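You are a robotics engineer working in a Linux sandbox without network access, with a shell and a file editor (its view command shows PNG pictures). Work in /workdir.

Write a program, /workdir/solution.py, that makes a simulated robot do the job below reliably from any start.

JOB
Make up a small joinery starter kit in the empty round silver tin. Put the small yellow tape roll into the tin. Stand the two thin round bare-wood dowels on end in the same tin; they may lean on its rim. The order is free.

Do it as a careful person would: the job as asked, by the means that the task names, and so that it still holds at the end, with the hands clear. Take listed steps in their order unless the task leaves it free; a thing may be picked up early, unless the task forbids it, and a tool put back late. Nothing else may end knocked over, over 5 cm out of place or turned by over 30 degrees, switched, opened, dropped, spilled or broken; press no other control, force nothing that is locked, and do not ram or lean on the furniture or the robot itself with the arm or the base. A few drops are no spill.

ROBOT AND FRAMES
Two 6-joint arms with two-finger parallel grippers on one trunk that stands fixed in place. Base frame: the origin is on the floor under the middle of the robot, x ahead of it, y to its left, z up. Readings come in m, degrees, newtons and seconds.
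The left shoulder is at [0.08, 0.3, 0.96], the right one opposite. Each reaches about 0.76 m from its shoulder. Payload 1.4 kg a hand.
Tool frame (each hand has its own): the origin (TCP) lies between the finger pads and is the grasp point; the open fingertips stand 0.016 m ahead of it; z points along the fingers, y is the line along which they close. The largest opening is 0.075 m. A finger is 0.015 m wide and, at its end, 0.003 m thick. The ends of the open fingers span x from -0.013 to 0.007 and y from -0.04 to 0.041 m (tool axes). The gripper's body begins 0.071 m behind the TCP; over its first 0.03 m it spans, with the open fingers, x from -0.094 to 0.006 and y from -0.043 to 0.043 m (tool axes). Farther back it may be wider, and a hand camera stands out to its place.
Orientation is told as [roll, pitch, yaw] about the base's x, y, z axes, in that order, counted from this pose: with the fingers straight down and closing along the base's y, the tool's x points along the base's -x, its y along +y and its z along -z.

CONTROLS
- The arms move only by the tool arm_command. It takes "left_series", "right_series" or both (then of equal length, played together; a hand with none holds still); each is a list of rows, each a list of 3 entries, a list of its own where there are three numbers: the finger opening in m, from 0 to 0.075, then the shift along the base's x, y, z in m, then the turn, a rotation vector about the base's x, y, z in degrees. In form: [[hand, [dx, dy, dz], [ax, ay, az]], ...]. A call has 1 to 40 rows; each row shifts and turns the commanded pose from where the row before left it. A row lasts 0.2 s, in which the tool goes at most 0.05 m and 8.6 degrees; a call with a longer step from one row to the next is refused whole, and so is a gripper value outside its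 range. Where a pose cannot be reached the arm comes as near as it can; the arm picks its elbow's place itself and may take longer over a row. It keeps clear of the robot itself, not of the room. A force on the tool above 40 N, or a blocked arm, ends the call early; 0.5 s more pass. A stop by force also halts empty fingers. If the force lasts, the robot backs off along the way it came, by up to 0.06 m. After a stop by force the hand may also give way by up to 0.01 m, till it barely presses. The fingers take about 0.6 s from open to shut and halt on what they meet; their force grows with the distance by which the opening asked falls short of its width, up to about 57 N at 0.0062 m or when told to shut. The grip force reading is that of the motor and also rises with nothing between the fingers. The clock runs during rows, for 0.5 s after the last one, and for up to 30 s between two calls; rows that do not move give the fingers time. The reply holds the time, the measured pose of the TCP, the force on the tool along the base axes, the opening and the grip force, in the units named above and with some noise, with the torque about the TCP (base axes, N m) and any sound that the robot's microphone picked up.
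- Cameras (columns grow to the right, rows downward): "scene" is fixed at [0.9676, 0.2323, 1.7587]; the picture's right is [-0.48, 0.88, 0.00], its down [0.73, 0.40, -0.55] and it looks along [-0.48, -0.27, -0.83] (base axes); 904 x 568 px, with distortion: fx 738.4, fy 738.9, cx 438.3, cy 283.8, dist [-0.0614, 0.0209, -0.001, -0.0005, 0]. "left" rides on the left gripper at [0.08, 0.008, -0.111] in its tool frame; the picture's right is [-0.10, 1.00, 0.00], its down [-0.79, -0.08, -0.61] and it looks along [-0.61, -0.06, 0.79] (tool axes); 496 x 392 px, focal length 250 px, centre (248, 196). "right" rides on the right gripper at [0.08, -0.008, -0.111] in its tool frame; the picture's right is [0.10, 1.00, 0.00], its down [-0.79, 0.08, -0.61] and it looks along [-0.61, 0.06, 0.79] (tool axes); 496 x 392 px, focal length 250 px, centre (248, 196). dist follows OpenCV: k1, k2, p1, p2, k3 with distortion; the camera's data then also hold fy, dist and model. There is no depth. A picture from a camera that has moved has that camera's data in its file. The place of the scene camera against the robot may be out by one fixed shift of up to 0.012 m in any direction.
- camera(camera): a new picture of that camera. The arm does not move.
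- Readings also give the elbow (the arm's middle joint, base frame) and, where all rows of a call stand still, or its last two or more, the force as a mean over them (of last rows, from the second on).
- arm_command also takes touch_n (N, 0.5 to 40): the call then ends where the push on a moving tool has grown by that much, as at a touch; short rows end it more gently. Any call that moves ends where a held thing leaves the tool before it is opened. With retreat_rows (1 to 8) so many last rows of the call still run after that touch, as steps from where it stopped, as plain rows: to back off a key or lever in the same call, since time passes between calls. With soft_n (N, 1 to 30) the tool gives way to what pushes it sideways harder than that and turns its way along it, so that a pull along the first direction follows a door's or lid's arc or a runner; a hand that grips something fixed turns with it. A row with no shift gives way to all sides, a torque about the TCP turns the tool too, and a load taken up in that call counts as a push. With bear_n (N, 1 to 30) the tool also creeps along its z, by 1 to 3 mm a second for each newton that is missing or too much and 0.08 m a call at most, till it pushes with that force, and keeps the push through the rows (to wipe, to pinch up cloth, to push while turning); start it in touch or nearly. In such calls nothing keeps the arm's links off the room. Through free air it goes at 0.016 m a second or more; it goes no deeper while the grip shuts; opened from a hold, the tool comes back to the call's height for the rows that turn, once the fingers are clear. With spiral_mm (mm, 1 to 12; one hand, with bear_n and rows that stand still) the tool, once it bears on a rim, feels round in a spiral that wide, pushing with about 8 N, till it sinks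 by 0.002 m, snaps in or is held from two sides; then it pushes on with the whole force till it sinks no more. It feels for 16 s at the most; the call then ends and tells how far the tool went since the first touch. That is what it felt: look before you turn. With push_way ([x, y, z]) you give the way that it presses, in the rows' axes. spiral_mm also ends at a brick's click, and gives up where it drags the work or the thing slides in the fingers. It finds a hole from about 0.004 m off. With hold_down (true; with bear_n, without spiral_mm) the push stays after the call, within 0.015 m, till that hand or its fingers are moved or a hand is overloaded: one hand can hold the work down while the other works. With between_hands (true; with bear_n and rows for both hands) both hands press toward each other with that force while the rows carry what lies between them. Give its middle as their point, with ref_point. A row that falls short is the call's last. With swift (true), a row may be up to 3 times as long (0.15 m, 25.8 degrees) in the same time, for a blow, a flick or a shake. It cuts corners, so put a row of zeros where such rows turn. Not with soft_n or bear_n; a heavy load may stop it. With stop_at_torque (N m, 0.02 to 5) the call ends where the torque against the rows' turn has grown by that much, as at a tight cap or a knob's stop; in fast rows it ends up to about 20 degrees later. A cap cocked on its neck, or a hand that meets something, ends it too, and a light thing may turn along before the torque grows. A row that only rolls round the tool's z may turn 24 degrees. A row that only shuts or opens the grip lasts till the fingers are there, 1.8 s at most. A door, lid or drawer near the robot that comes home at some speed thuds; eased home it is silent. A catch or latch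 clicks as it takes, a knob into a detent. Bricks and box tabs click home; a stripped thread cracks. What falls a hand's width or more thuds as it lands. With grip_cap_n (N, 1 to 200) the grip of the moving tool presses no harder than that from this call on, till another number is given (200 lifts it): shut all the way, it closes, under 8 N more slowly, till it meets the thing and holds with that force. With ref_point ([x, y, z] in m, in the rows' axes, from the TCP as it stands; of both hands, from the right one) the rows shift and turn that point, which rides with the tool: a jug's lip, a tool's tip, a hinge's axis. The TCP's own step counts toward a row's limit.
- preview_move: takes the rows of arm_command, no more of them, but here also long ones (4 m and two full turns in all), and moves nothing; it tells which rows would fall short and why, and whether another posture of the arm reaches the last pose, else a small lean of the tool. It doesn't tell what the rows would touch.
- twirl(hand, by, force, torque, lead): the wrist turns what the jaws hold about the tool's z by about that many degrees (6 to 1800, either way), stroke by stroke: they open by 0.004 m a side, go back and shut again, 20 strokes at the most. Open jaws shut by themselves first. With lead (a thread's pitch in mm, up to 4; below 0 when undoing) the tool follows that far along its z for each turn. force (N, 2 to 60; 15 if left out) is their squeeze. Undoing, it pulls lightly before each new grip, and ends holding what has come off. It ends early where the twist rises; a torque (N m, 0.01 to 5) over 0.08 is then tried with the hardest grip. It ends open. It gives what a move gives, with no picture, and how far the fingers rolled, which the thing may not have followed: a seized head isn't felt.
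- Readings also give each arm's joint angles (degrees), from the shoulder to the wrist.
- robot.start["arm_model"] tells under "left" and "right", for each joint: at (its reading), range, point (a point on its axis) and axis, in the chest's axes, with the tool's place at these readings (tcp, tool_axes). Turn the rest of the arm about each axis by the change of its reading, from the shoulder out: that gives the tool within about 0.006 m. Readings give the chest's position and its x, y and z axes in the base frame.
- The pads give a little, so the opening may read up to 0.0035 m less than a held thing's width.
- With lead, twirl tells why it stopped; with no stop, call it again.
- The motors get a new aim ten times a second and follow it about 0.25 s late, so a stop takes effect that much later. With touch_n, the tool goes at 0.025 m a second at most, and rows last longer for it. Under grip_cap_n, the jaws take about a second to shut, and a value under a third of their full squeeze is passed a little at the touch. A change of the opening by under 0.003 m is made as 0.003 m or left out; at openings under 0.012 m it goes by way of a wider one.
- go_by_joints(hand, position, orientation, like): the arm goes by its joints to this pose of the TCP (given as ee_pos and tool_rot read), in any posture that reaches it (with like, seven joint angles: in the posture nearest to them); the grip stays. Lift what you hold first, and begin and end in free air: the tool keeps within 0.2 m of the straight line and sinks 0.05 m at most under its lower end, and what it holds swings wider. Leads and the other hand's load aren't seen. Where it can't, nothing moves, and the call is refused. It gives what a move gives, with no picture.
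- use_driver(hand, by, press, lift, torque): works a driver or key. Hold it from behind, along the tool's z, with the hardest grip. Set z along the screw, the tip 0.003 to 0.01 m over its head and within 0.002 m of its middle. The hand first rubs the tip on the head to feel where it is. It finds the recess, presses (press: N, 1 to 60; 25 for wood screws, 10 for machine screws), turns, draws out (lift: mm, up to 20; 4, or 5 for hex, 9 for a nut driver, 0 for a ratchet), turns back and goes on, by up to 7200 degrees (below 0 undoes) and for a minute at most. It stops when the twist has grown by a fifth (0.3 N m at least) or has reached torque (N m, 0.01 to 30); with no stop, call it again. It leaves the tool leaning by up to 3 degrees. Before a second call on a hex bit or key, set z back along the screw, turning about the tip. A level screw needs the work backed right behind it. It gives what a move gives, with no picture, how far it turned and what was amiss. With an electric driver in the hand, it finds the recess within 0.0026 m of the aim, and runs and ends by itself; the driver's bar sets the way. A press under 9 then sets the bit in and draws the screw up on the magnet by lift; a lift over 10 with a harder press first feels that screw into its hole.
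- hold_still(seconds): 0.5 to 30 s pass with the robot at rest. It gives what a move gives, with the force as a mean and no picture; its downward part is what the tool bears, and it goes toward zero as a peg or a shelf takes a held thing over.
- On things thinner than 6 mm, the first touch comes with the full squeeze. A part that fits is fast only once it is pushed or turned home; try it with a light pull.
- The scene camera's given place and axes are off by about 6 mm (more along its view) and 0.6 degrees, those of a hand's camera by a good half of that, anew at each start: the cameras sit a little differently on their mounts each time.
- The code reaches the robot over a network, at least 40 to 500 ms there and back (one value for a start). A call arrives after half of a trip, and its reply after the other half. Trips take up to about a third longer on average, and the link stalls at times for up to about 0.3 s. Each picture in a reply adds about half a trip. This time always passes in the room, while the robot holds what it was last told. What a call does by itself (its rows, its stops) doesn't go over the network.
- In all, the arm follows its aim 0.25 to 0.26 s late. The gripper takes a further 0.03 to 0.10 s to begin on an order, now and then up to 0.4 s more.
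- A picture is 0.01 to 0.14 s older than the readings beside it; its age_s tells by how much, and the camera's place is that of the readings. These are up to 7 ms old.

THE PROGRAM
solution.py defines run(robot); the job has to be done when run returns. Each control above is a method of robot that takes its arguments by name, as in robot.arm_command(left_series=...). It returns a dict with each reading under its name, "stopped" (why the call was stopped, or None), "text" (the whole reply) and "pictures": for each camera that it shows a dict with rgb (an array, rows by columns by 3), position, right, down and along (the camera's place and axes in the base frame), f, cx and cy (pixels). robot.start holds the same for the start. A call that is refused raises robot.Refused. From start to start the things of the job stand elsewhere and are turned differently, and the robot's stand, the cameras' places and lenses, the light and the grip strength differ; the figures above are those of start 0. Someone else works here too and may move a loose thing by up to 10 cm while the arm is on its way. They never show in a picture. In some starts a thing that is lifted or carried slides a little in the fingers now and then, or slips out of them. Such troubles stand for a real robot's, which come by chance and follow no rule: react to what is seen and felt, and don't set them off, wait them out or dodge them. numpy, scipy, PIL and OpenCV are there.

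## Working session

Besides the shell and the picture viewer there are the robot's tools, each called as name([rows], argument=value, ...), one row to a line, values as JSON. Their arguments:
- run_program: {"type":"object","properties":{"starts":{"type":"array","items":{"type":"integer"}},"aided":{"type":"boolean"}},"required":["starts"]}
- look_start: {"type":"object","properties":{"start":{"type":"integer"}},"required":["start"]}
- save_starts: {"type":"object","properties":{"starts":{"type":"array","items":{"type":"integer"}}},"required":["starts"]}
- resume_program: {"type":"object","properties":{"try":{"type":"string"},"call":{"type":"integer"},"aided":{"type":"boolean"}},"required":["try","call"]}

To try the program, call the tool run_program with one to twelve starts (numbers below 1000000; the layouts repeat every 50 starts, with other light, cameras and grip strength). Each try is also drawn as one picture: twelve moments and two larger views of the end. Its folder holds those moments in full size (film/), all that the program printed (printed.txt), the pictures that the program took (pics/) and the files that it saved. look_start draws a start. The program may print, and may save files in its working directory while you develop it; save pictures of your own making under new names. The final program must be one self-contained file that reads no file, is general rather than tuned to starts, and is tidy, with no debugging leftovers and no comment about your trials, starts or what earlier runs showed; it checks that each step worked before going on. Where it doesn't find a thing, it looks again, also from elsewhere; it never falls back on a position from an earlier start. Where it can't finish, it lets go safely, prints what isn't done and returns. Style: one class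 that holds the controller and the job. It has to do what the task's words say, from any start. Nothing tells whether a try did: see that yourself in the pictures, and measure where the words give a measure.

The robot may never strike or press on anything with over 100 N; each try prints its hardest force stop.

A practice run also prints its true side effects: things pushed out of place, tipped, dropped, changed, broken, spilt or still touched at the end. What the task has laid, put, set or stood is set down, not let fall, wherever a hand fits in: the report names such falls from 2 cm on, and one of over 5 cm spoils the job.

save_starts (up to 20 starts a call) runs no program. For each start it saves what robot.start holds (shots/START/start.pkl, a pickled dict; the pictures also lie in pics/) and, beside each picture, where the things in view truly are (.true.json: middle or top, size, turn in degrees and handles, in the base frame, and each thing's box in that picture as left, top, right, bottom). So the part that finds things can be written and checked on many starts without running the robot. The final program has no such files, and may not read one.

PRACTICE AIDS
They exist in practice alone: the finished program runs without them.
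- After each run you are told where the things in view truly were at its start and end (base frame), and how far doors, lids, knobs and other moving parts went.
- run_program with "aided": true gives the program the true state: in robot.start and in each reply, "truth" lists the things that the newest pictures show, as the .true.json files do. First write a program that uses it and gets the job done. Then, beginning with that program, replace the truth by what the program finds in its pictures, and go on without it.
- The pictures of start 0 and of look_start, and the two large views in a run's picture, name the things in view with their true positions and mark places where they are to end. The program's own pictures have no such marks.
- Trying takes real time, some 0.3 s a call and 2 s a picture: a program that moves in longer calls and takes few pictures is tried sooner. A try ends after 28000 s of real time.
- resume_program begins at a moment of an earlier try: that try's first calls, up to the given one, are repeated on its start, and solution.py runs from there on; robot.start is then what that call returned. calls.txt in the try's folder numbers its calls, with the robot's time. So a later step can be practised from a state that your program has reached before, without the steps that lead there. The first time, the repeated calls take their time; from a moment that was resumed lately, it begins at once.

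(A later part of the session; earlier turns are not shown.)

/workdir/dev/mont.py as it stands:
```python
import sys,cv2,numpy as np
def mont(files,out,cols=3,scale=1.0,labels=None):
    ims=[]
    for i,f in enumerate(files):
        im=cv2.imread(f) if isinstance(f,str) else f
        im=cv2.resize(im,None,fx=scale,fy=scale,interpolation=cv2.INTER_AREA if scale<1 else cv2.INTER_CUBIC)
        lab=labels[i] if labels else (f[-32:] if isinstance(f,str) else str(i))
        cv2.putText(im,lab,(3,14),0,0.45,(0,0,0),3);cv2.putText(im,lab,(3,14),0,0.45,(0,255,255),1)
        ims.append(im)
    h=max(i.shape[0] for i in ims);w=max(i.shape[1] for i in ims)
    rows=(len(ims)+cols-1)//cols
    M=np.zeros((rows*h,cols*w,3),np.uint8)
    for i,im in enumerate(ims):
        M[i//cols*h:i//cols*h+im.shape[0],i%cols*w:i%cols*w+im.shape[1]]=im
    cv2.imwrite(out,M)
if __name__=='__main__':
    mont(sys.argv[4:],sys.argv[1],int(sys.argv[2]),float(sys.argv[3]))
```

```bash
cd /workdir; sed -n 800,1200p solution.py
```

```text
def raised(pose, rise):
    """A pose lifted by a rise, turned about its pivot by its share of the tilt and, higher up, moved by its swerve."""
    spin = turn(pose.tilt * rise / HOVER)
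    return pose.pivot + way_up(rise, pose.swerve) + apply(spin, pose.place - pose.pivot), spin @ pose.axes


def moved_with(pose, before, after):
    """A pose that follows a resting thing from one place to another."""
    runs = [complex(*(ends[1] - ends[0])[:2].round(6)) + 1e-9 for ends in (before, after)]
    spin = about(2, np.degrees(np.angle(runs[1] / runs[0])))
    place, pivot = (after.mean(0) + spin @ (point - before.mean(0)) for point in (pose.place, pose.pivot))
    return Record(**{**vars(pose), 'place': place, 'pivot': pivot, 'axes': spin @ pose.axes})


def ranked(world, arm, place, axes, cost, riding, count, pivot=np.zeros(3), swerve=np.zeros(3)):
    """The cheapest poses to come down on from above, with the costs of reach and of nearness added.

    At the end of its reach the hand has to tilt up as it rises; it does so about a pivot that rides with it.
    """
    index = np.flatnonzero(np.isfinite(cost))
    index = index[inverse(arm, place[index], axes[index])[1] > 2]
    if not len(index):
        return []
    poses = Record(place=place[index], axes=axes[index], pivot=place[index] + axes[index] @ pivot,
                   tilt=np.zeros(3), swerve=np.broadcast_to(swerve, place.shape)[index])
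    tight = inverse(arm, *raised(poses, HOVER))[1] < 4
    poses.tilt = 11.0 * tight[:, None] * unit(np.cross(poses.pivot - arm.base, UP))
    joints, room = (np.array(a) for a in zip(*[inverse(arm, *raised(poses, k * HOVER)) for k in (0, 0.5, 1)]))
    cost = (cost[index] + bench_cost(world, poses.place, poses.axes) + 0.5 * tight
            + np.where(room.min(0) > 2, 3 * shortfall(room.min(0), 20) + 12 * shortfall(room.min(0), 7), np.inf))
    best = np.argsort(cost)[:min(count, np.isfinite(cost).sum())]
    if not len(best):
        return []
    room = clearance(world, arm, joints[:2, best], riding, floor=-1.0).min(0)
    cost[best] += np.where(room > 0.003, 5 * shortfall(room, 0.025), np.inf)
    return [Record(index=index[k], cost=cost[k], **{key: value[k] for key, value in vars(poses).items()})
            for k in sorted(best, key=lambda k: cost[k]) if np.isfinite(cost[k])]


def thing_balls(kind, ends):
    """Balls along a dowel, or points on the two outer edges of a roll."""
    if kind == 'dowel':
        return balls(np.linspace(*ends, 15), DOWEL_RADIUS)
    along = unit(ends[1] - ends[0])
    first = unit(np.cross(along, [0.01, 1.0, 0.01]))
    return balls(ends[:, None] + TAPE_RADIUS * (RING[::2, :1] * first + RING[::2, 1:2] * np.cross(along, first)), 0.0)


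def wall_grasps(kind, world, arm, ends):
    """Ways to take the roll or the tin by its wall, one finger inside, each with the thing's ends in the hand."""
    if kind == 'tape':
        wall, depth, count = (TAPE_RADIUS + TAPE_HOLE - 0.003) / 2, 0.014, 400
        angles = np.arange(0.0, 360, 10), np.arange(-14.0, 15, 7), [0.0, 11, 22, 32, 41, 49]
    else:
        wall, depth, count = TIN_INSIDE - 0.001, 0.018, 2000
        angles = np.arange(0.0, 360, 5), [0.0], np.arange(22.0, 71, 3)
    yaw, lean, pitch, inner = grid(*angles, [-1, 1])
    tips = balls([finger_edges(WIDTH[kind], sign, np.linspace(0.016, -0.014, 16)) for sign in (-1, 1)], 0.0)
    axes = hand_axes(0 * yaw, lean, pitch)
    points, low = tips[:, :3] @ np.swapaxes(axes, 1, 2), lowest(tips, axes)
    sunk = np.ma.array(points, mask=np.repeat(points[..., 2:] > low[:, None, None] + depth, 3, -1))
    middle = np.array((sunk.min(1) + sunk.max(1)) / 2)
    aside = apply(about(2, yaw), inner[:, None] * [0, wall, 0] - middle * [1, 1, 0])
    place = ends[1] + aside - (depth + low)[:, None] * UP
    cost = ((pitch - 22) / 18) ** 2 + (lean / 8) ** 2
    grasps = ranked(world, arm, place, about(2, yaw) @ axes, cost, hand_balls(OPENING[kind]), count)
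    for grasp in grasps:
        k = grasp.index
        along = unit(UP @ grasp.axes * [1, 0, 1]) * length(ends[1] - ends[0])
        centre = (ends.mean(0) - grasp.place) @ grasp.axes * [1, 0, 1] - [0, inner[k] * wall, 0]
        grasp.key, grasp.held = (inner[k], pitch[k]), centre + np.array([[-0.5], [0.5]]) * along
    return grasps


def tape_setting(world, arm, tin, held, near=None):
    """The best pose for letting the roll go: deep in the tin, with the fingers off its wall."""
    hand, roll = hand_balls(WIDTH['tape'] + 0.006), thing_balls('tape', held)
    lean, pitch, above = grid(np.arange(-54.0, 55, 6), np.arange(-8.0, 65, 6), [0.0, 0.007, 0.015, 0.024, 0.033])
    axes = hand_axes(0 * lean, lean, pitch)
    centre, along = axes @ held.mean(0), axes @ unit(held[1] - held[0])
    place = (TIN_FLOOR + above - lowest(roll, axes))[:, None] * UP - centre * [1, 1, 0]
    fall = (place + centre)[:, 2] - TIN_FLOOR - TAPE_HEIGHT / 2
    keep = (fall < 0.035) & (abs(along[:, 2]) > 0.6)
    place, axes, centre, along, fall, above = (a[keep] for a in (place, axes, centre, along, fall, above))
    uphill = -unit(along * [1, 1, 0]) * np.sign(along[:, 2:])
    topple = TAPE_RADIUS * (1 - abs(along[:, 2])) + TAPE_HEIGHT / 2 * length(along[:, :2])
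    landing = centre + uphill * topple[:, None]
    cloud = np.concatenate([np.vstack([hand[hand[:, 3] == 0], roll])[:, :3] @ np.swapaxes(axes, 1, 2),
                            landing[:, None] + RING[::3] * (TAPE_RADIUS - 0.005)], 1)
    cloud = np.take_along_axis(cloud, np.argsort(cloud[..., 2:], 1)[:, :170], 1).astype(np.float32)
    over = cloud[..., 2] + place[:, 2:] - TIN_HEIGHT
    for step in np.geomspace(0.005, 0.0003, 20):
        spread = cloud[..., :2] + place[:, None, :2].astype(np.float32)
        room = np.maximum(TIN_INSIDE - np.hypot(spread[..., 0], spread[..., 1]), over)
        place[:, :2] -= step * unit(spread[np.arange(len(place)), room.argmin(-1)])
    room = room.min(-1)
    cost = np.where(room > 0.001, (fall / 0.012) ** 2 + 12 * shortfall(room, 0.008) + above / 0.01, np.inf)
    which, yaw = grid(np.flatnonzero(np.isfinite(cost)), np.arange(0.0, 360, 10))
    place, axes, cost = tin[0] + apply(about(2, yaw), place[which]), about(2, yaw) @ axes[which], cost[which]
    if near is not None:
        cost = cost + length(turn_between(near, axes)) / 40
    settings = ranked(world, arm, place, axes, cost, hand, 100, held.mean(0))
    return settings[0] if settings else None


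def dowel_grasps(world, arm, ends):
    """Ways to take a lying dowel near one end, each with its ends in the hand, the far one first.

    A skew grasp swings the dowel round as the fingers close.
    """
    end, flip, skew, lean, pitch, distance = grid([0, 1], [0.0, 180], np.arange(-24.0, 25, 12), np.arange(-21.0, 22, 7),
                                                  np.arange(-16.0, 49, 8), [0.105, 0.115, 0.126])
    along = unit(ends[1 - end] - ends[end])
    spot, yaw = ends[end] + distance[:, None] * along, np.degrees(np.arctan2(along[:, 1], along[:, 0])) + skew
    axes = hand_axes(yaw + flip, lean, pitch)
    tips = balls([finger_edges(WIDTH['dowel'], sign, FINGER_PROFILE[:2, 0]) for sign in (-1, 1)], 0.0)
    place = spot - axes @ [0.001, 0.0, 0.016]
    place += axes[..., 2] * ((world.bench - place[:, 2] - lowest(tips, axes)) / axes[:, 2, 2])[:, None]
    cost = ((pitch - 10) / 28) ** 2 + (lean / 11) ** 2 + (skew / 12) ** 2 + ((distance - 0.112) / 0.02) ** 2
    grasps = ranked(world, arm, place, axes, cost, hand_balls(OPENING['dowel']), 500)
    for grasp in grasps:
        k = grasp.index
        gripped = spot[k] + np.array([[-distance[k]], [DOWEL_LENGTH - distance[k]]]) * heading(yaw[k])
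        grasp.key, grasp.held = (flip[k], pitch[k], distance[k]), (gripped - grasp.place) @ grasp.axes
    return grasps


def gap_to_roll(points, ends):
    """The distance of points from the ring of a roll."""
    away, axis = points - ends.mean(0), unit(ends[1] - ends[0])
    radius = length(np.cross(away, axis))
    return np.maximum(abs(away @ axis) - TAPE_HEIGHT / 2, np.maximum(radius - TAPE_RADIUS, TAPE_HOLE - radius))


def dowel_footings(tin, roll, standing):
    """For each way of leaning, the best place for a foot on the floor of the tin, and its cost.

    The foot passes the rim well inside. Lower down it may brush the wall or another dowel, which give way.
    """
    def room(points):
        wall = np.maximum(TIN_INSIDE - length((points - tin[0])[..., :2]), points[..., 2] - tin[1, 2] - 0.003)
        return wall - DOWEL_RADIUS, (wall if roll is None else gap_to_roll(points, roll)) - DOWEL_RADIUS

    lean, yaw = grid([7.0, 14, 21, 27], np.arange(0.0, 360, 15))
    frames = about(2, yaw) @ about(1, lean)
    offsets = np.stack(grid(*[np.arange(-0.038, 0.039, 0.002)] * 2, [0.0]), -1)
    offsets = offsets[length(offsets) < TIN_INSIDE - DOWEL_RADIUS]
    feet = tin[0] + TIN_FLOOR * UP + offsets
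    wall, ring = np.min(room(feet[:, None] + np.linspace(0, 0.06, 13)[:, None] * UP), -1)
    entry = np.minimum(wall + 0.003, ring)
    best = np.argsort(-entry)[:80]
    feet, entry = feet[best], entry[best]
    swerves = -unit(offsets[best]) * np.clip(length(offsets[best]) - 0.022, 0, None)[:, None]
    rods = feet[:, None] + frames[:, None, None, :, 2] * np.linspace(0, DOWEL_LENGTH, 29)[:, None]
    swept = rods[..., ::2, None, :] + way_up(np.linspace(0, 0.1, 17)[:, None], swerves[:, None, None])
    rim, side = room(rods[..., 8:, :])[0].min(-1), room(swept)[1].min((-1, -2))
    cost = 4 * shortfall(entry, 0.008) + shortfall(side, 0.004) + 2 * shortfall(rim, 0.006) + rim / 0.02
    for other in standing:
        gap = gap_to_rod(swept, *other) - 2 * DOWEL_RADIUS
        low = swept[..., 2] < tin[0, 2] + 0.035
        cost = cost + 2 * shortfall((gap + 0.003 * low).min((-1, -2)), 0.005)
    return Record(frames=frames, feet=feet[cost.argmin(-1)], swerves=swerves[cost.argmin(-1)], cost=cost.min(-1))


def dowel_setting(world, arm, footings, held, near=None):
    """The best pose for standing a held dowel in the tin."""
    along = unit(held[1] - held[0])
    first = unit(np.cross([0.0, 1.0, 0.0], along))
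    spins = about(2, np.arange(0.0, 360, 12)) @ np.array([first, np.cross(along, first), along])
    which, spin = grid(np.arange(len(footings.cost)), np.arange(len(spins)))
    axes = footings.frames[which] @ spins[spin]
    place, cost = footings.feet[which] - axes @ held[0], footings.cost[which]
    if near is not None:
        cost = cost + length(turn_between(near, axes)) / 25
    for count in (40, 400):
        settings = ranked(world, arm, place, axes, cost, hand_balls(0.025), count, held[0], footings.swerves[which])
        if settings:
            return settings[0]
    return None


def bench_spots(world, arm, kind, held, litter, rng):
    """Poses for laying a held thing on the free bench, as flat as the hand allows."""
    thing, hand = thing_balls(kind, held), hand_balls(OPENING[kind])
    lean, pitch = grid(np.arange(-21.0, 22, 7), np.arange(-24.0, 73, 2))
    axes = hand_axes(0 * lean, lean, pitch)
    height = -np.minimum(lowest(thing, axes), lowest(hand_balls(WIDTH[kind]), axes))
    fall = height + axes[:, 2] @ held.mean(0) - (TAPE_HEIGHT / 2 if kind == 'tape' else DOWEL_RADIUS)
    cost = fall / 0.004 + abs(lean) / 20 + bench_cost(world, (world.bench + height)[:, None] * UP, axes)
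    pick = rng.choice(np.argsort(cost)[:4], 1500)
    axes = about(2, rng.uniform(-180, 180, 1500)) @ axes[pick]
    middle = rng.uniform([world.edge + 0.05, -0.36, 0], [world.edge + 0.2, 0.36, 0], (1500, 3))
    place = (middle - axes @ held.mean(0)) * [1, 1, 0] + (world.bench + height[pick])[:, None] * UP
    points = carry(thing[:, :3], place, axes)
    free = (points[..., 0].min(-1) > world.edge + 0.03) & (read_map(litter, points).min(-1) > 0.03)
    cost = np.where(free, cost[pick] - cost.min(), np.inf)
    spots = ranked(world, arm, place, axes, cost, np.vstack([hand, thing]), 300)
    return sorted(spots, key=lambda spot: max(spot.cost, 1.0) + rng.uniform())


def handier_place(world, arm, tin, litter, rng):
    """A place near the tin, with a free way to it, where an arm reaches well down into it."""
    goals = rng.uniform([world.edge + 0.065, -0.35, tin[2]], [tin[0], 0.35, tin[2]], (3000, 3))
    way = np.linspace(tin, goals, 16)
    room = np.minimum(gaps(world, way), read_map(litter, way)) - TIN_RADIUS
    beyond = np.clip(length((goals - arm.base)[:, :2]) - EASY_REACH + 0.07, 0, None)
    cost = (beyond / 0.03) ** 2 + 6 * shortfall(room[-1], 0.07) + length(goals - tin) / 0.1
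    return goals[np.argmin(cost + 1e3 * np.clip(np.minimum(room[0], 0.015) - room.min(0), 0, None))]


# ---------------------------------------------------------------- the controller and the job

WIDE = 0.075
PARKED = {'left': np.array([65.0, -20.0, 20.0, 60.0, 0.0, 0.0]),
          'right': np.array([-65.0, -20.0, 20.0, 60.0, 0.0, 0.0])}
FRICTION_LAG = np.array([0.2, 0.65, 0.5, 0.4, 0.25, 0.25])
DETOUR = 8.0
OTHER = {'left': 'right', 'right': 'left'}


class KitMaker:
    """Moves the arms, keeps track of the things on the bench and makes up the kit."""

    def __init__(self, robot):
        self.robot, self.reading = robot, robot.start
        self.rng = np.random.default_rng(1)
        self.given = {}
        for side in SIDES:
            arm = self.given[side] = build_arm(robot.start['arm_model'][side], robot.start['chest position'])
            camera, (place, axes) = make_view(side, robot.start['pictures'][side]), self.read_pose(side)
            arm.mount = (axes.T @ (camera.place - place), axes.T @ camera.axes)
        self.arms, self.scene, self.bench, self.edge = self.given, None, BENCH_HEIGHT, MAP_X[0]
        self.clutter = self.litter = ALL_CLUTTER
        self.aim = {side: self.read_pose(side) for side in SIDES}
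        self.trend = {side: np.zeros(6) for side in SIDES}
        self.opening = dict.fromkeys(SIDES, WIDE)
        self.held = dict.fromkeys(SIDES)
        self.tin, self.tin_home, self.tape_inside, self.standing = None, None, None, []
        self.loose = {'tape': [], 'dowel': []}
        self.misses = []

    # ------------------------------------------------------------ moving

    def read_pose(self, side):
        turned = Rotation.from_euler('xyz', self.reading[side + '_tool_rot'], degrees=True)
        return np.array(self.reading[side + '_ee_pos']), turned.as_matrix() @ TOOL_DOWN

    def read_joints(self, side):
        return inverse(self.given[side], *self.read_pose(side))[0]

    def joints(self, side):
        read = self.read_joints(side)
        return read + joint_error(self.arms[side], read)

    def pose(self, side):
        return forward(self.arms[side], self.joints(side))[:2]

    def command(self, side, rows, **options):
        """Plays rows of shift and turn and keeps track of the commanded pose; False if the arm was stopped."""
        for first in range(0, len(rows), 40):
            part = np.round(rows[first:first + 40], 6)
            series = [[self.opening[side], row[:3].tolist(), row[3:].tolist()] for row in part]
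            try:
                self.reading = self.robot.arm_command(**{side + '_series': series}, **options)
            except self.robot.Refused:
                return False
            if self.reading['stopped'] or any('out of reach' in key for key in self.reading):
                self.aim[side], self.trend[side] = self.read_pose(side), np.zeros(6)
                return False
            for row in part:
                self.aim[side] = self.aim[side][0] + row[:3], turn(row[3:]) @ self.aim[side][1]
        return True

    def follow(self, side, path, pace=1.0, **options):
        """Goes along true joint angles that begin where the arm is.

        Friction holds each joint back, so its command leads in the direction that it goes.
        """
        def steps(joints):
            place, axes, _ = forward(self.given[side], joints)
            return np.hstack([np.diff(place, axis=0), turn_between(axes[:-1], axes[1:])])

        def spaced(joints, pace):
            fine = steps(joints)
            effort = np.maximum(length(fine[:, :3]) / 0.035, length(fine[:, 3:]) / 6) / pace
            effort = np.append(0, np.cumsum(effort + 1e-6))
            marks = np.linspace(0, 1, int(1.5 * effort[-1]) + 3)
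            return np.stack([np.interp(marks * marks * (3 - 2 * marks), effort / effort[-1], q) for q in joints.T], -1)

        path = spaced(path - joint_error(self.arms[side], path - joint_error(self.arms[side], path)), pace)
        aims, trend, mark = [inverse(self.given[side], *self.aim[side])[0]], self.trend[side], path[0]
        excess = np.clip(aims[0] - path[0] - trend * FRICTION_LAG, -1.0, 1.0)
        for joints in path[1:]:
            moved = abs(joints - mark) > 0.1
            excess = np.where(moved & (np.sign(joints - mark) != trend), 0.0, excess)
            trend, mark = np.where(moved, np.sign(joints - mark), trend), np.where(moved, joints, mark)
            aims.append(joints + trend * FRICTION_LAG + excess * np.exp(-abs(joints - path[0]) / 4))
        self.trend[side] = trend
        rows = [row / count for row in steps(np.array(aims))
                for count in [int(max(length(row[:3]) / 0.048, length(row[3:]) / 8.3)) + 1] for _ in range(count)]
        return self.command(side, np.array(rows), **options)

    def slide(self, side, place, axes=None, pace=0.4, **options):
        """Goes straight to a pose, as far as the joints allow."""
        here, facing = self.pose(side)
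        share = np.linspace(0, 1, 13)[:, None]
        spin = np.zeros(3) if axes is None else turn_between(facing, axes)
        path, room = inverse(self.arms[side], here + share * (place - here), turn(share * spin) @ facing)
        path = path[np.cumprod(room >= min(room[0], 0.0)) > 0]
        return len(path) > 1 and self.follow(side, path, pace, **options)

    def settle(self, side, place, axes):
        """Goes to a pose nearby, more exactly sideways than in height; False if something holds the hand off."""
        for tries in range(3):
            here, facing = self.pose(side)
            exact = length((place - here) * [1, 1, 0.3]) < 0.002 + 0.0005 * tries
            if exact and length(turn_between(facing, axes)) < 1.5 or tries and here[2] - place[2] > 0.011:
                break
            if not self.slide(side, place, axes):
                break
        return length((place - self.pose(side)[0]) * [1, 1, 0.7]) < 0.007

    def grip(self, side, opening):
        """Sets the fingers and gives the opening that they come to."""
        self.opening[side] = float(np.clip(opening, 0.0, WIDE))
        self.command(side, np.zeros((3, 6)))
        return self.reading[side + '_opening']

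    def world(self, side=None, without=()):
        """What an arm has to keep clear of, but for the things given; with its side, the other arm too."""
        def others(things):
            return [ends for ends in things if ends is not None and not any(ends is one for one in without)]

        drums = ([(ends[1], TIN_RADIUS) for ends in others([self.tin])]
                 + [(ends[1], TAPE_RADIUS) for ends in others(self.loose['tape'])])
        rods = [(*ends, DOWEL_RADIUS) for ends in others(self.loose['dowel'] + self.standing)]
        if side:
            other = OTHER[side]
            rods += arm_rods(self.arms[other], self.joints(other))
            if self.held[other]:
                rods.append((*carry(self.held[other].ends, *self.pose(other)), 0.04))
        return Record(bench=self.bench, edge=self.edge, clutter=self.clutter, drums=drums, rods=rods)

    def riding(self, side):
        hand, held = hand_balls(self.reading[side + '_opening']), self.held[side]
        return np.vstack([hand, thing_balls(held.kind, held.ends)]) if held else hand

    def travel(self, side, joints):
        """Goes to a posture by a clear way; False if there is none or the arm was stopped."""
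        path = plan_path(self.world(side), self.arms[side], self.joints(side), joints, self.riding(side), self.rng)
        return path is not None and self.follow(side, path, 0.7 if self.held[side] else 1.0)

    def park(self, side):
        if abs(self.joints(side) - PARKED[side]).max() > 5:
            self.travel(side, PARKED[side])

    # ------------------------------------------------------------ calibrating

    def picture(self, camera):
        view = make_view(camera, self.robot.camera(camera=camera)['pictures'][camera])
        view.read = {side: self.read_joints(side) for side in SIDES}
        if camera in SIDES:
            offset, tilt = self.given[camera].mount
            axes = view.axes @ tilt.T
            view.read[camera] = inverse(self.given[camera], view.place - axes @ offset, axes)[0]
        view.opening = {side: self.reading[side + '_opening'] for side in SIDES}
        return view

    def prepare(self, view):
        """Gives a picture its calibrated pose and readies it for the searches."""
        parts = []
        view.place, view.axes = self.scene
        for side, arm in self.arms.items():
            joints = view.read[side] + joint_error(arm, view.read[side])
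            parts += robot_parts(arm, joints, view.opening[side])
            if view.name == side:
                place, axes, _ = forward(arm, joints)
                view.place, view.axes = place + axes @ arm.mount[0], axes @ arm.mount[1]
        view.free = free_part(view, parts)
        add_colours(view)
        return view

    def tour(self, side, scene, grain, count):
        """Pictures of the bench from widely different postures, each tied to the scene camera."""
        arm, across = self.arms[side], 1 if side == 'left' else -1
        targets = self.rng.uniform([0.5, -0.15, self.bench], [0.72, 0.35, self.bench], (12000, 3)) * [1, across, 1]
        postures, _ = viewpoints(arm, targets, self.rng, (0.26, 0.42), 0.62)
        postures = postures[clearance(self.world(side), arm, postures, self.riding(side)) > 0.01]
        chosen, views = [self.rng.integers(len(postures))], []
        while len(chosen) < count:
            apart = length((postures[:, None] - postures[chosen]) / postures.std(0)).min(-1)
            chosen.append(np.argsort(apart)[-1 - len(apart) // 20])
        while chosen:
            posture = postures[chosen.pop(np.argmin(abs(postures[chosen] - self.joints(side)).max(-1)))]
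            if self.travel(side, posture):
                view = self.picture(side)
                view.tie = tie_to_scene(view, scene, grain, BENCH_HEIGHT)
                views.append(view)
        self.park(side)
        return views
```

```bash
cd /workdir; sed -n 1200,1598p solution.py
```

```text
        return views

    def calibrate(self):
        """Finds how arms and cameras truly lie to each other; gives the pictures taken for it."""
        for side in SIDES:
            place, _ = self.pose(side)
            self.slide(side, place + 0.06 * UP)
            self.slide(side, np.array([0.3, place[1], self.bench + 0.17]), pace=0.8)
            self.park(side)
        scene, views = self.picture('scene'), []
        grain = grain_map(scene, BENCH_HEIGHT)[0]
        for side in SIDES:
            for count in (13, 6, 6):
                views += self.tour(side, scene, grain, count)
                if sum(view.name == side and view.tie is not None for view in views) >= 11:
                    break
        tied = [view for view in views if view.tie is not None]
        if min(sum(view.name == side for view in tied) for side in SIDES) < 4:
            raise RuntimeError('the cameras could not be calibrated')
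        fit = solve_calibration(self.given, scene, tied)
        limit = max(0.0015, 2.5 * np.median([view.error for view in tied]))
        if any(view.error > limit for view in tied):
            fit = solve_calibration(self.given, scene, [view for view in tied if view.error <= limit])
        self.arms, self.scene, self.bench = fit.arms, fit.scene, fit.bench
        return [self.prepare(view) for view in [scene] + views]

    # ------------------------------------------------------------ looking

    def look(self, *cameras):
        return [self.prepare(self.picture(camera)) for camera in cameras]

    def watch(self, side, target, count=1, avoid=(), rod=None):
        """Pictures of a spot from different viewpoints of a hand's camera, high over all things and not along a rod."""
        arm, world, views = self.arms[side], self.world(side), []
        world.clutter = ALL_CLUTTER
        world.rods += avoid
        postures, lenses = viewpoints(arm, np.tile(target, (6000, 1)), self.rng, (0.2, 0.55), 0.25)
        sight = unit(lenses - target)
        cost = (length(lenses - target) / 0.08 + np.degrees(np.arccos(sight[:, 2])) / 12
                + abs(postures - self.joints(side)).max(-1) / 100)
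        if rod is not None:
            cost += 5 * (sight @ unit(rod[1] - rod[0])) ** 8
        line = target + sight[:, None] * np.linspace(0.03, 0.3, 10)[:, None]
        for start, end, radius in arm_rods(self.arms[OTHER[side]], self.joints(OTHER[side])):
            cost += 3 * shortfall(gap_to_rod(line, start, end).min(-1), radius)
        cost[clearance(world, arm, postures, self.riding(side)) < 0.025] = np.inf
        for _ in range(count + 2):
            if len(views) == count or not np.isfinite(cost).any():
                break
            best = cost.argmin()
            cost += 4 * shortfall(length(sight - sight[best]), 0.8)
            if self.travel(side, postures[best]):
                views += self.look(side)
        return views

    def find_tin(self, views):
        """Updates the tin's place, and that of what is in it; False if it is not in the pictures."""
        near = None if self.tin is None else fit_resting('tin', views, self.tin, 0.004)
        found = [near] if near and near.found else search('tin', views, self.bench)
        if not found:
            return False
        if self.tin is not None:
            shift = found[0].ends[0] - self.tin[0]
            if length(shift) > 0.004:
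                self.standing = [ends + shift for ends in self.standing]
                self.tape_inside = None if self.tape_inside is None else self.tape_inside + shift
        self.tin = found[0].ends
        return True

    def tin_moved(self, views):
        before = self.tin[0]
        return self.find_tin(views) and length(self.tin[0] - before) > 0.012

    def look_into_tin(self):
        """Updates where the roll lies in the tin and gives the dowels that stand there."""
        side = min(SIDES, key=lambda side: length(self.tin[0] - self.arms[side].base))
        views = self.watch(side, self.tin.mean(0), 3)
        self.park(side)
        views += self.look('scene')
        tape = search_inside(views, self.tin[0])
        if tape.found:
            self.tape_inside = tape.ends
        return search_standing(views, self.tin[0])

    def find_loose(self, kind, views):
        """The things of a kind that lie on the bench outside the tin, the best fit first."""
        return [one for one in search(kind, views, self.bench, self.tin[0]) for middle in [one.ends.mean(0)]
                if length((middle - self.tin[0])[:2]) > TIN_RADIUS and middle[0] > self.edge - 0.02]

    def survey(self):
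        """Finds all things anew, and looks again from elsewhere while one is missing."""
        views = []
        for attempt in range(3):
            for side in SIDES:
                self.park(side)
            views += self.look('scene')
            for side, across in zip(SIDES, (1, -1)):
                for y in (0.3, 0.15, 0.0):
                    spot = [self.edge + 0.12, across * y] + attempt * self.rng.uniform(-0.06, 0.06, 2)
                    views += self.watch(side, np.append(spot, self.bench))
                self.park(side)
            if not self.find_tin(views):
                continue
            tapes, lying = self.find_loose('tape', views), self.find_loose('dowel', views)
            standing = [] if tapes and len(lying) >= 2 else self.look_into_tin()
            dowels = sorted(lying + standing, key=lambda one: -one.score)[:2]
            self.standing = [one.ends for one in standing if one.score >= dowels[-1].score]
            self.loose = {'tape': [one.ends for one in tapes[:1] if self.tape_inside is None],
                          'dowel': [one.ends for one in lying if one.score >= dowels[-1].score]}
            if len(dowels) == 2 and (tapes or self.tape_inside is not None):
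                return
        if self.tin is None:
            raise RuntimeError('the tin was not found')

    # ------------------------------------------------------------ planning

    def setter(self, side, kind, ends=None):
        """A function that gives the best pose for setting a thing into the tin from its ends in the hand."""
        arm = self.arms[side]
        if kind == 'tape':
            world = self.world(without=[ends, self.tin])
            return lambda held, near=None: tape_setting(world, arm, self.tin, held, near)
        world, footings = self.world(without=[ends]), dowel_footings(self.tin, self.tape_inside, self.standing)
        return lambda held, near=None: dowel_setting(world, arm, footings, held, near)

    def grasps(self, side, kind, ends, original):
        """Ways to take a thing, the best first; those like one that has just failed come later."""
        world, arm = self.world(without=[original]), self.arms[side]
        grasps = dowel_grasps(world, arm, ends) if kind == 'dowel' else wall_grasps(kind, world, arm, ends)
        for grasp in grasps:
            for miss in self.misses:
                if length(grasp.place - miss.place) < 0.03 and grasp.axes[:, 2] @ miss.axes[:, 2] > 0.93:
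                    grasp.cost += 2.5
        return sorted(grasps, key=lambda grasp: grasp.cost)

    def spots(self, side, kind, held, original=None):
        return bench_spots(self.world(without=[original]), self.arms[side], kind, held, self.litter, self.rng)

    def plan(self, kind, ends):
        """The best way to take a thing: straight to the tin, or to a handier place on the bench first."""
        setters, known = {side: self.setter(side, kind, ends) for side in SIDES}, {}

        def direct(lying):
            best = Record(cost=np.inf)
            for side in SIDES:
                for grasp in self.grasps(side, kind, lying, ends):
                    if grasp.cost >= best.cost:
                        break
                    if (side, grasp.key) not in known:
                        setting = setters[side](grasp.held)
                        known[side, grasp.key] = setting.cost if setting else np.inf
                    if grasp.cost + known[side, grasp.key] < best.cost:
                        best = Record(cost=grasp.cost + known[side, grasp.key], side=side, grasp=grasp, aside=None)
            return best

        best = direct(ends)
        for side in SIDES:
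            for grasp in self.grasps(side, kind, ends, ends)[:1]:
                if grasp.cost + DETOUR >= best.cost:
                    continue
                for spot in self.spots(side, kind, grasp.held, ends)[:30]:
                    cost = grasp.cost + DETOUR + spot.cost + direct(carry(grasp.held, spot.place, spot.axes)).cost
                    if cost < best.cost:
                        best = Record(cost=cost, side=side, grasp=grasp, aside=spot)
        best.kind, best.ends = kind, ends
        return best

    # ------------------------------------------------------------ handling

    def hover(self, side, pose):
        self.park(OTHER[side])
        return self.travel(side, inverse(self.arms[side], *raised(pose, HOVER))[0])

    def lower(self, side, pose, rises, press=0.0):
        """Comes down to a pose in stages; False if something holds the hand up."""
        if not all(self.settle(side, *raised(pose, rise)) for rise in rises):
            return False
        for _ in range(3):
            self.slide(side, pose.place - press * UP, pose.axes, pace=0.2)
            short = self.pose(side)[0][2] - pose.place[2]
            if not 0.004 - press / 2 < short < 0.013:
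                break
        return short < 0.007

    def lift(self, side, pose, rises=(0.03, HOVER)):
        for rise in rises:
            if self.pose(side)[0][2] < raised(pose, rise)[0][2]:
                self.slide(side, *raised(pose, rise))

    def holds(self, side):
        """Whether the fingers still have something between them."""
        if self.reading[side + '_opening'] < 0.004:
            self.held[side] = None
        return self.held[side] is not None

    def release(self, side, opening):
        self.grip(side, opening)
        self.held[side] = None

    def approach(self, side, kind, grasp):
        """Brings the open hand over a grasp and gives its view; None if it is not there or the tin was moved."""
        self.grip(side, OPENING[kind])
        if not self.hover(side, grasp):
            return None
        views = self.look('scene', side)
        return None if self.tin_moved(views) else views[-1:]

    def take(self, side, kind, ends, grasp):
        """Grips a thing, checking its place twice on the way down, and lifts it."""
        views, seen = self.approach(side, kind, grasp), ends
        for high in (True, False):
            now = views and fit_resting(kind, views, seen, 0.003, self.tin[0])
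            if not now or not now.found or length(now.ends - seen).max() > 0.012:
                break
            grasp, seen = moved_with(grasp, seen, now.ends), now.ends
            if high:
                views = self.settle(side, *raised(grasp, 0.03)) and self.look(side)
            elif self.lower(side, grasp, [0.03], press=0.003 if kind == 'dowel' else 0.0):
                if abs(self.grip(side, 0.0) - WIDTH[kind]) < 0.4 * WIDTH[kind]:
                    self.held[side] = Record(kind=kind, ends=grasp.held)
                    self.loose[kind] = [other for other in self.loose[kind] if other is not ends]
                else:
                    self.grip(side, OPENING[kind])
        if views is not None:
            self.lift(side, grasp)
        return self.holds(side)

    def lay_down(self, side, wanted=None):
        """Sets what the hand holds on the bench: at the wanted spot, at another or, failing that, straight below."""
        if not self.holds(side):
            return
        kind = self.held[side].kind
        for spot in [wanted] * bool(wanted) + self.spots(side, kind, self.held[side].ends)[:4]:
            if self.holds(side) and self.hover(side, spot):
                if self.lower(side, spot, [0.03], press=0.001):
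                    self.release(side, OPENING[kind])
                self.lift(side, spot)
        if self.holds(side):
            place, _ = self.pose(side)
            self.slide(side, np.array([*place[:2], self.bench]), touch_n=10)
            self.release(side, OPENING[kind])
            self.slide(side, place)

    def shift_tin(self, goal):
        """Takes the tin by its rim and moves it to a goal, unturned and just clear of the bench."""
        options, tin, hand, rise = [], self.tin, hand_balls(OPENING['tin']), 0.014 * UP
        for side in SIDES:
            world, arm, grasps = self.world(without=[tin]), self.arms[side], self.grasps(side, 'tin', tin, tin)
            if grasps:
                place, axes, cost = map(np.array, zip(*[(one.place, one.axes, one.cost) for one in grasps]))
                way, room = inverse(arm, place + rise + np.linspace(0 * UP, goal - tin[0], 5)[:, None], axes)
                clear = (room.min(0) > 2) & (clearance(world, arm, way, hand, floor=-1.0).min(0) > 0.006)
                ends = ranked(world, arm, place + goal - tin[0], axes, np.where(clear, cost, np.inf), hand, 100)
                options += [(end, side, grasps[end.index]) for end in ends]
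        if not options:
            return
        end, side, grasp = min(options, key=lambda option: option[0].cost)
        if not self.approach(side, 'tin', grasp):
            return
        if self.tin_home is None:
            self.tin_home = self.tin[0]
        grasp = moved_with(grasp, tin, self.tin)
        if not self.lower(side, grasp, [0.035]) or self.grip(side, 0.0) > 0.014:
            end = grasp
        else:
            self.slide(side, grasp.place + rise, grasp.axes, pace=0.2)
            self.slide(side, end.place + rise, end.axes, pace=0.25)
            self.lower(side, end, [], press=0.002)
        self.grip(side, 0.025)
        self.lift(side, end, (0.035, HOVER))

    def find_in_hand(self, side, views):
        """Updates how a thing lies in the fingers; False if the pictures do not show it."""
        held, (place, axes) = self.held[side], self.pose(side)
        shifts, turns = axes.T * [[0.004], [0.002], [0.004]], axes.T * [[1.0], [4.0], [1.0]]
        ends = carry(held.ends, place, axes)
        fits = [fit(held.kind, views, ends, k * shifts, k * turns, self.tin[0], 0.04) for k in (1, 4)]
        if held.kind == 'dowel':
            fits.append(search_gripped(views, place, axes, self.tin[0]))
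        best = max(fits, key=lambda one: one.score + 0.15 * (one is fits[0] and one.found))
        if best.found:
            held.ends = (best.ends - place) @ axes
        return best.found

    def deliver(self, side):
        """Brings a held thing over the tin, looks at both and sets it in, unless it finds no way to."""
        held, near = self.held[side], None
        for _ in range(5):
            setting = self.holds(side) and self.setter(side, held.kind)(held.ends, near)
            if not setting:
                return
            if not self.hover(side, setting):
                continue
            place, near = self.pose(side)
            ends = carry(held.ends, place, near)
            lowered = arm_rods(self.arms[side], inverse(self.arms[side], setting.place, setting.axes)[0])
            target, dowel = (ends.mean(0) + self.tin[1]) / 2, held.kind == 'dowel'
            views = self.watch(OTHER[side], target, 2, lowered, ends if dowel else None)
            views += self.look('scene') if dowel else self.look('scene', side)
            if not (self.holds(side) and self.find_tin(views) and self.find_in_hand(side, views)):
                continue
            setting = self.setter(side, held.kind)(held.ends, near)
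            if setting:
                above = raised(setting, HOVER)
                if length(above[0] - place) < 0.04 and length(turn_between(near, above[1])) < 20:
                    self.set_in(side, setting)

    def is_down(self, side):
        """Whether the tin is still there and, by the pictures, the foot of a held dowel is on its floor."""
        held, views = self.held[side], self.look('scene', OTHER[side])
        if self.tin_moved(views):
            return False
        if held.kind == 'tape':
            return True
        if not self.find_in_hand(side, views):
            views += self.watch(OTHER[side], self.tin[1], 2, rod=carry(held.ends, *self.pose(side)))
            if not self.find_in_hand(side, views):
                return False
        foot = carry(held.ends, *self.pose(side))[0] - self.tin[0]
        return foot[2] < TIN_FLOOR + 0.012 and length(foot[:2]) < TIN_INSIDE

    def set_in(self, side, setting):
        """Lowers a thing into the tin and lets go only if it is down there."""
        widening = 0.008 if self.held[side].kind == 'tape' else 0.016
        lowered = self.lower(side, setting, [HOVER, 0.075, 0.06, 0.045, 0.03, 0.012])
        if lowered and self.holds(side) and self.is_down(side):
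            self.release(side, self.reading[side + '_opening'] + widening)
        self.lift(side, setting, (0.03, 0.06, HOVER))

    # ------------------------------------------------------------ the job

    def get_ready(self):
        views = self.calibrate()
        self.edge = find_edge(views, self.bench)
        self.survey()
        known = [(*ends, radius) for things, radius in
                 [([self.tin], TIN_RADIUS), (self.loose['tape'], TAPE_RADIUS), (self.loose['dowel'], DOWEL_RADIUS)]
                 for ends in things]
        self.clutter, self.litter = find_clutter(views, self.bench, self.edge, known)

    def tin_goal(self):
        """Where the tin should go now: nearer for the roll if it is hard to reach into, and back after that."""
        if not self.loose['tape']:
            if self.tin_home is not None and length(self.tin[0] - self.tin_home) < 0.015:
                self.tin_home = None
            return self.tin_home
        arm = min(self.arms.values(), key=lambda arm: length(self.loose['tape'][0][0] - arm.base))
        if length((self.tin[0] - arm.base)[:2]) < EASY_REACH:
            return None
        goal = handier_place(self.world(without=[self.tin]), arm, self.tin[0], self.litter, self.rng)
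        return goal if length(goal - self.tin[0]) > 0.025 else None

    def move_next(self):
        """Brings the roll or else a dowel to the tin, or a step nearer to it."""
        kind = 'tape' if self.loose['tape'] else 'dowel'
        plan = min([self.plan(kind, ends) for ends in self.loose[kind]], key=lambda plan: plan.cost)
        if not np.isfinite(plan.cost):
            return
        self.misses.append(plan.grasp)
        if self.take(plan.side, kind, plan.ends, plan.grasp):
            if not plan.aside:
                self.deliver(plan.side)
            if plan.aside or not self.holds(plan.side):
                self.misses = []
            self.lay_down(plan.side, plan.aside)

    def work(self):
        """Goes step by step, with a new look at all things after each."""
        tin_moves = 0
        for _ in range(20):
            goal = self.tin_goal() if tin_moves < (3 if self.loose['tape'] else 6) else None
            if goal is not None:
                tin_moves += 1
                self.shift_tin(goal)
            elif self.loose['tape'] or self.loose['dowel']:
                self.move_next()
            else:
                return
            self.survey()

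    def make_kit(self):
        try:
            self.get_ready()
            self.work()
        except Exception as error:
            print('Stopped:', error)
        for side in SIDES:
            self.lay_down(side)
            self.park(side)
        if self.tin_home is not None:
            print('Not done: the tin is not back in its place.')
        if self.tape_inside is None:
            print('Not done: the tape roll is not in the tin.')
        if len(self.standing) < 2:
            print(f'Not done: {len(self.standing)} of the 2 dowels stand in the tin.')


def run(robot):
    KitMaker(robot).make_kit()
```

```bash
cd /workdir/dev; diff <(cat parts_v2/*) <(cat parts/*); cat test1.py; cat build.sh tk.sh zz.py dev_run.py
```

```text
148a149,154
> def elbow_bend(arm, joints):
>     """Degrees from the stretched elbow."""
>     upper, fore = np.degrees(np.arctan2(arm.links[1:3, 2], arm.links[1:3, 0]))
>     return joints[..., 2] + upper - fore
> 
> 
150c156
<     """Degrees to the nearest joint limit or to the stretched elbow, by the true and the read angles."""
---
>     """Degrees to the nearest joint limit or to the end of the reach, by the true and the read angles."""
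152,154c158
<     bend = both[..., 2] + np.degrees(np.arctan2(arm.links[1][2], arm.links[1][0])
<                                      - np.arctan2(arm.links[2][2], arm.links[2][0]))
<     return np.minimum(np.minimum(both - arm.low, arm.high - both).min(-1), bend - 12.0).min(0)
---
>     return np.minimum(np.minimum(both - arm.low, arm.high - both).min(-1), elbow_bend(arm, both) - 12.0).min(0)
771c775
< HOVER, EASY_REACH = 0.095, 0.61
---
> HOVER, EASY_REACH, NARROW = 0.095, 0.61, 0.019
871a876
>         grasp.opening, grasp.press, grasp.sink = OPENING[kind], 0.0, 0.0
909c914,915
<     A skew grasp swings the dowel round as the fingers close.
---
>     A skew grasp needs a wider opening and swings the dowel round as the fingers close. A leaning one lands on
>     its lower finger, aims a little past the dowel so that the upper finger gets behind it, and sinks as it closes.
911c917
<     end, flip, skew, lean, pitch, distance = grid([0, 1], [0.0, 180], np.arange(-24.0, 25, 12), np.arange(-21.0, 22, 7),
---
>     end, flip, skew, lean, pitch, distance = grid([0, 1], [0.0, 180], np.arange(-72.0, 73, 12), np.arange(-21.0, 22, 7),
914c920
<     spot, yaw = ends[end] + distance[:, None] * along, np.degrees(np.arctan2(along[:, 1], along[:, 0])) + skew
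---
>     yaw, opening = np.degrees(np.arctan2(along[:, 1], along[:, 0])) + skew, OPENING['dowel'] + 0.0003 * abs(skew)
915a922
>     spot = ends[end] + distance[:, None] * along + 0.01 * axes[:, 2, 1:2] * axes[..., 1] * [1, 1, 0]
919,920c926,932
<     cost = ((pitch - 10) / 28) ** 2 + (lean / 11) ** 2 + (skew / 12) ** 2 + ((distance - 0.112) / 0.02) ** 2
<     grasps = ranked(world, arm, place, axes, cost, hand_balls(OPENING['dowel']), 500)
---
>     sink = (opening - WIDTH['dowel']) / 2 * abs(axes[:, 2, 1])
>     gripped = spot[:, None] + (np.linspace(0, DOWEL_LENGTH, 5) - distance[:, None])[..., None] * heading(yaw)[:, None]
>     cost = (((pitch - 10) / 28) ** 2 + (lean / 11) ** 2 + (skew / 14) ** 2 + ((distance - 0.112) / 0.02) ** 2
>             + abs(skew) / 6 * shortfall(gaps(world, gripped).min(-1).clip(0), 0.015))
>     beyond = inverse(arm, place + 0.01 * unit((place - arm.base) * [1, 1, 0]), axes)[0]
>     cost += 9 * shortfall(elbow_bend(arm, beyond), 30)
>     grasps = ranked(world, arm, place + sink[:, None] * UP, axes, cost, hand_balls(OPENING['dowel'] + 0.006), 500)
923,924c935,936
<         gripped = spot[k] + np.array([[-distance[k]], [DOWEL_LENGTH - distance[k]]]) * heading(yaw[k])
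<         grasp.key, grasp.held = (flip[k], pitch[k], distance[k]), (gripped - grasp.place) @ grasp.axes
---
>         grasp.key, grasp.held = (flip[k], pitch[k], distance[k]), (gripped[k, [0, -1]] - place[k]) @ grasp.axes
>         grasp.opening, grasp.press, grasp.sink = opening[k], 0.003 + sink[k] / 2, sink[k]
1077a1090
>         A nearly stretched elbow is moved slowly, as its torque then reads as a great force.
1085c1098,1100
<             effort = np.maximum(length(fine[:, :3]) / 0.035, length(fine[:, 3:]) / 6) / pace
---
>             bend = np.maximum(elbow_bend(self.given[side], joints), 15.0)
>             effort = np.max([length(fine[:, :3]) / 0.035, length(fine[:, 3:]) / 6,
>                              abs(np.diff(bend)) / (bend[1:] / 18) ** 3], axis=0) / pace
1380c1395
<             if not 0.004 - press / 2 < short < 0.013:
---
>             if not (0.003 if press else 0.004) < short < 0.013:
1399,1401c1414,1416
<     def approach(self, side, kind, grasp):
<         """Brings the open hand over a grasp and gives its view; None if it is not there or the tin was moved."""
<         self.grip(side, OPENING[kind])
---
>     def approach(self, side, grasp):
>         """Brings the open hand over a grasp and looks; gives no views if it is not there or the tin was moved."""
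>         self.grip(side, grasp.opening)
1403,1405c1418,1428
<             return None
<         views = self.look('scene', side)
<         return None if self.tin_moved(views) else views[-1:]
---
>             return []
>         views = self.look(side, 'scene')
>         return [] if self.tin_moved(views) else views
> 
>     def confirm(self, kind, ends, views):
>         """The ends of a thing by the first view that shows it about where it was, or None."""
>         for view in views:
>             now = fit_resting(kind, [view], ends, 0.003, self.tin[0])
>             if now.found and length(now.ends - ends).max() < 0.012:
>                 return now.ends
>         return None
1409,1417c1432,1442
<         views, seen = self.approach(side, kind, grasp), ends
<         for high in (True, False):
<             now = views and fit_resting(kind, views, seen, 0.003, self.tin[0])
<             if not now or not now.found or length(now.ends - seen).max() > 0.012:
<                 break
<             grasp, seen = moved_with(grasp, seen, now.ends), now.ends
<             if high:
<                 views = self.settle(side, *raised(grasp, 0.03)) and self.look(side)
<             elif self.lower(side, grasp, [0.03], press=0.003 if kind == 'dowel' else 0.0):
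---
>         high = self.confirm(kind, ends, self.approach(side, grasp))
>         if high is None:
>             return False
>         grasp = moved_with(grasp, ends, high)
>         low = self.confirm(kind, high, self.look(side, 'scene')) if self.settle(side, *raised(grasp, 0.03)) else None
>         if low is not None:
>             grasp = moved_with(grasp, high, low)
>             if self.lower(side, grasp, [0.03], grasp.press):
>                 if grasp.sink > 0.003:
>                     self.grip(side, NARROW)
>                     self.slide(side, grasp.place - (grasp.sink + 0.004) * UP, grasp.axes, pace=0.2)
1422,1424c1447,1448
<                     self.grip(side, OPENING[kind])
<         if views is not None:
<             self.lift(side, grasp)
---
>                     self.grip(side, grasp.opening)
>         self.lift(side, grasp)
1457c1481
<         if not self.approach(side, 'tin', grasp):
---
>         if not self.approach(side, grasp):
RESUME = '/workdir/runs/017_start25/snap/327_plan.pkl'
def TEST(k):
    k.misses = []
    ends = k.loose['dowel'][0]
    for g in k.grasps('left', 'dowel', ends, ends):
        lean, skew = abs(round(np.degrees(np.arcsin(g.axes[2, 1])))), round((g.opening - .03) / .0003)
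        if WANT is None or (lean, skew, g.key[0]) == WANT: break
    print(g.key, lean, skew, g.cost)
    grip = k.grip
    def spy(side, opening):
        r = grip(side, opening)
        if opening < 0.02: k.picture('left'); k.picture('scene')
        return r
    k.grip = spy
    print(k.take('left', 'dowel', ends, g)); k.picture('scene')
#!/bin/bash
cd /workdir/dev; cat parts/*.py > lib.py; cat lib.py $1 > ../solution.py
cat ../runs/$1/trace.txt | sed "s/{'stops.*//; s/ (left hand): the force.*/ FORCE/; s/swerve=[^ ]*key/key/; s/held=.*opening/opening/" | grep -v "^! \|hover\|find_tin\|resting tin\|pic left\|^> lower" | sed 's/tape\[[^]]*\] t[0-9.None]*//; s/tin\[[^]]*\] t[0-9.None]*//; s/dowel\[0.69.*//' | cut -c1-170
import cv2,sys,glob
from mont import mont
from st import *
p='../runs/%s/pics/'%sys.argv[1]
k,_,_=snap('017_start25','327_plan')
A=pickle.load(open('../runs/017_start25/views.pkl','rb'));v=k.prepare([v for m,v in A if v.name=='scene'][-1])
u,w=project(v,np.array([.728,float(sys.argv[2]),.887])).astype(int)
L=[cv2.convertScaleAbs(cv2.imread(f)[100:240,185:325],alpha=1.8) for f in sorted(glob.glob(p+'*left.png'))[-2:]]
S=[cv2.imread(f)[w-70:w+70,u-70:u+70] for f in sorted(glob.glob(p+'*scene.png'))[-3:-1]]
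mont(L+S,'m.png',4,2.8)


import pickle, time, os, traceback
np.set_printoptions(precision=3, suppress=True, linewidth=200)
def mm(a): return np.round(np.asarray(a) * 1e3, 1).tolist()
def brief(a):
    if isinstance(a, np.ndarray): return str(np.round(a, 3).tolist()).replace(' ', '') if a.size <= 9 else 'arr'
    if isinstance(a, Record): return 'R(' + ','.join(k + '=' + brief(v) for k, v in vars(a).items() if k in ('cost', 'side', 'key', 'fall', 'room', 'swerve', 'score', 'aside', 'grasp', 'name', 'held', 'opening', 'sink')) + ')'
    if isinstance(a, (list, tuple)): return '[' + ','.join(brief(x) for x in a) + ']'
    if isinstance(a, (float, np.floating)): return '%.4g' % a
    return str(a)
class Tap:
    def __init__(s, robot, log):
        s.Refused = robot.Refused; s.robot, s.start, s.log, s.n, s.pics, s.truth = robot, robot.start, log, 0, 0, {}
    def __getattr__(s, name):
        def call(**k):
            try: r = getattr(s.robot, name)(**k); s.n += 1
            except s.Refused as e:
                s.log('! refused', e); raise
            if name == 'camera':
                s.truth = r.get('truth'); s.log('  #%d pic %s' % (s.n, k['camera']), ' '.join('%s%s t%s' % (t['name'].split()[-1], t['centre'], t.get('tilt')) for t in (s.truth or []) if t['name'].split()[-1] in ('tape', 'tin', 'dowel')).replace(', ', ','))
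            else:
                side = 'left' if 'left_series' in k else 'right' if 'right_series' in k else k.get('hand', 'left')
                odd = {x: r[x] for x in r if not x.startswith(('left_', 'right_', 'chest')) and x not in ('text', 'time', 'truth', 'pictures', 'stopped') and 'allow a turn' not in x}
                s.log('  #%d t%.0f %s %d' % (s.n, r['time'], side[0], len(k.get(side + '_series', []))), r[side + '_ee_pos'], 'F', r[side + '_force'], 'op', r[side + '_opening'], r[side + '_grasp_force'], r['stopped'] or '', odd or '')
                if r['stopped'] or odd: s.log('! #%d' % s.n, r['stopped'] or '', odd or '')
            return r
        return call
def run(robot):
    f = open('trace.txt', 'w')
    def log(*a): print(*a, file=f, flush=True)
    tap = Tap(robot, log)
    if RESUME:
        k = KitMaker.__new__(KitMaker); k.robot, k.reading = tap, robot.start
    else: k = KitMaker(tap)
    snaps = []
    def wrap(name, args=True):
        orig = getattr(KitMaker, name)
        def fn(*a, **kw):
            if name not in QUIET: log('>', name, '#%d' % tap.n, ' '.join(brief(x) for x in a if not (isinstance(x, list) and x and hasattr(x[0], 'rgb'))))
            if name in SNAP: snap(name, a)
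            t = time.process_time(); r = orig(k, *a, **kw)
            if name == 'settle':
                p, R = k.pose(a[0]); log('  settled', mm(p - a[1]), turn_between(a[2], R).round(1))
            elif name == 'look':
                for v in r: allviews.append((tap.n, slim(v)))
            elif name == 'survey':
                log('< survey #%d' % tap.n, 'tin', brief(k.tin[0]) if k.tin is not None else None, 'tape', [brief(e[0]) for e in k.loose['tape']], 'in', None if k.tape_inside is None else mm(k.tape_inside[0] - k.tin[0]), 'lying', [brief(e.mean(0)) for e in k.loose['dowel']], 'standing', [(mm(e[0] - k.tin[0]), round(np.degrees(np.arccos(unit(e[1] - e[0])[2])))) for e in k.standing], 'cpu %.0f' % (time.process_time() - t))
            elif name == 'calibrate': pass
            else: log('<', name, '#%d' % tap.n, brief(r), 'cpu %.1f' % (time.process_time() - t))
            return r
        setattr(k, name, fn)
    def snap(name, a):
        d = {x: v for x, v in vars(k).items() if not callable(v) and x != 'robot'}
        d['reading'] = {x: v for x, v in d['reading'].items() if x != 'pictures'}
        a = [[slim(v) for v in x] if isinstance(x, list) and x and hasattr(x[0], 'rgb') else x for x in a]
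        os.makedirs('snap', exist_ok=True); pickle.dump((d, a, tap.truth), open('snap/%03d_%s.pkl' % (tap.n, name), 'wb'))
    def slim(v): return Record(**{x: y for x, y in vars(v).items() if x not in ('light', 'red', 'yellow', 'warmth', 'wood', 'free', 'orange', 'contrast')})
    allviews = []
    QUIET = ('settle', 'look'); SNAP = ('plan', 'find_in_hand', 'look_into_tin', 'set_in', 'survey', 'tin_goal')
    for name in ('settle', 'look', 'survey', 'plan', 'take', 'lay_down', 'deliver', 'find_in_hand', 'find_tin', 'lower', 'set_in', 'look_into_tin', 'hover', 'shift_tin', 'tin_goal', 'is_down'):
        if hasattr(KitMaker, name): wrap(name)
    def logged(name):
        orig = getattr(k, name)
        def fn():
            try: orig()
            except Exception:
                log(traceback.format_exc()); print(traceback.format_exc()[-500:]); raise
        setattr(k, name, fn)
    logged('get_ready'); logged('work')
    g = globals()
    for name in ('search', 'search_standing', 'search_inside', 'search_gripped', 'fit_resting', 'fit'):
        def mk(name, orig):
            def fn(*a, **kw):
                depth[0] += 1; r = orig(*a, **kw); depth[0] -= 1
                if depth[0] == 0: log('   ', name, a[0] if isinstance(a[0], str) else '', [(brief(x.ends.mean(0)), round(float(x.score), 2)) for x in (r if isinstance(r, list) else [r])])
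                return r
            return fn
        g.setdefault('_o_' + name, g[name]); g[name] = mk(name, g['_o_' + name])
    depth = [0]
    try:
        if RESUME:
            d, a, _ = pickle.load(open(RESUME, 'rb')); d.pop('reading'); k.__dict__.update(d); (TEST or KitMaker.work)(k)
        elif hasattr(k, 'make_kit'): k.make_kit()
        else:
            k.get_ready(); k.work()
    except Exception:
        log(traceback.format_exc()); print(traceback.format_exc()[-400:])
    pickle.dump(allviews, open('views.pkl', 'wb'))
    print('cpu %.0f' % time.process_time(), 'in', k.tape_inside is not None, 'standing', len(k.standing))
RESUME = TEST = None
```

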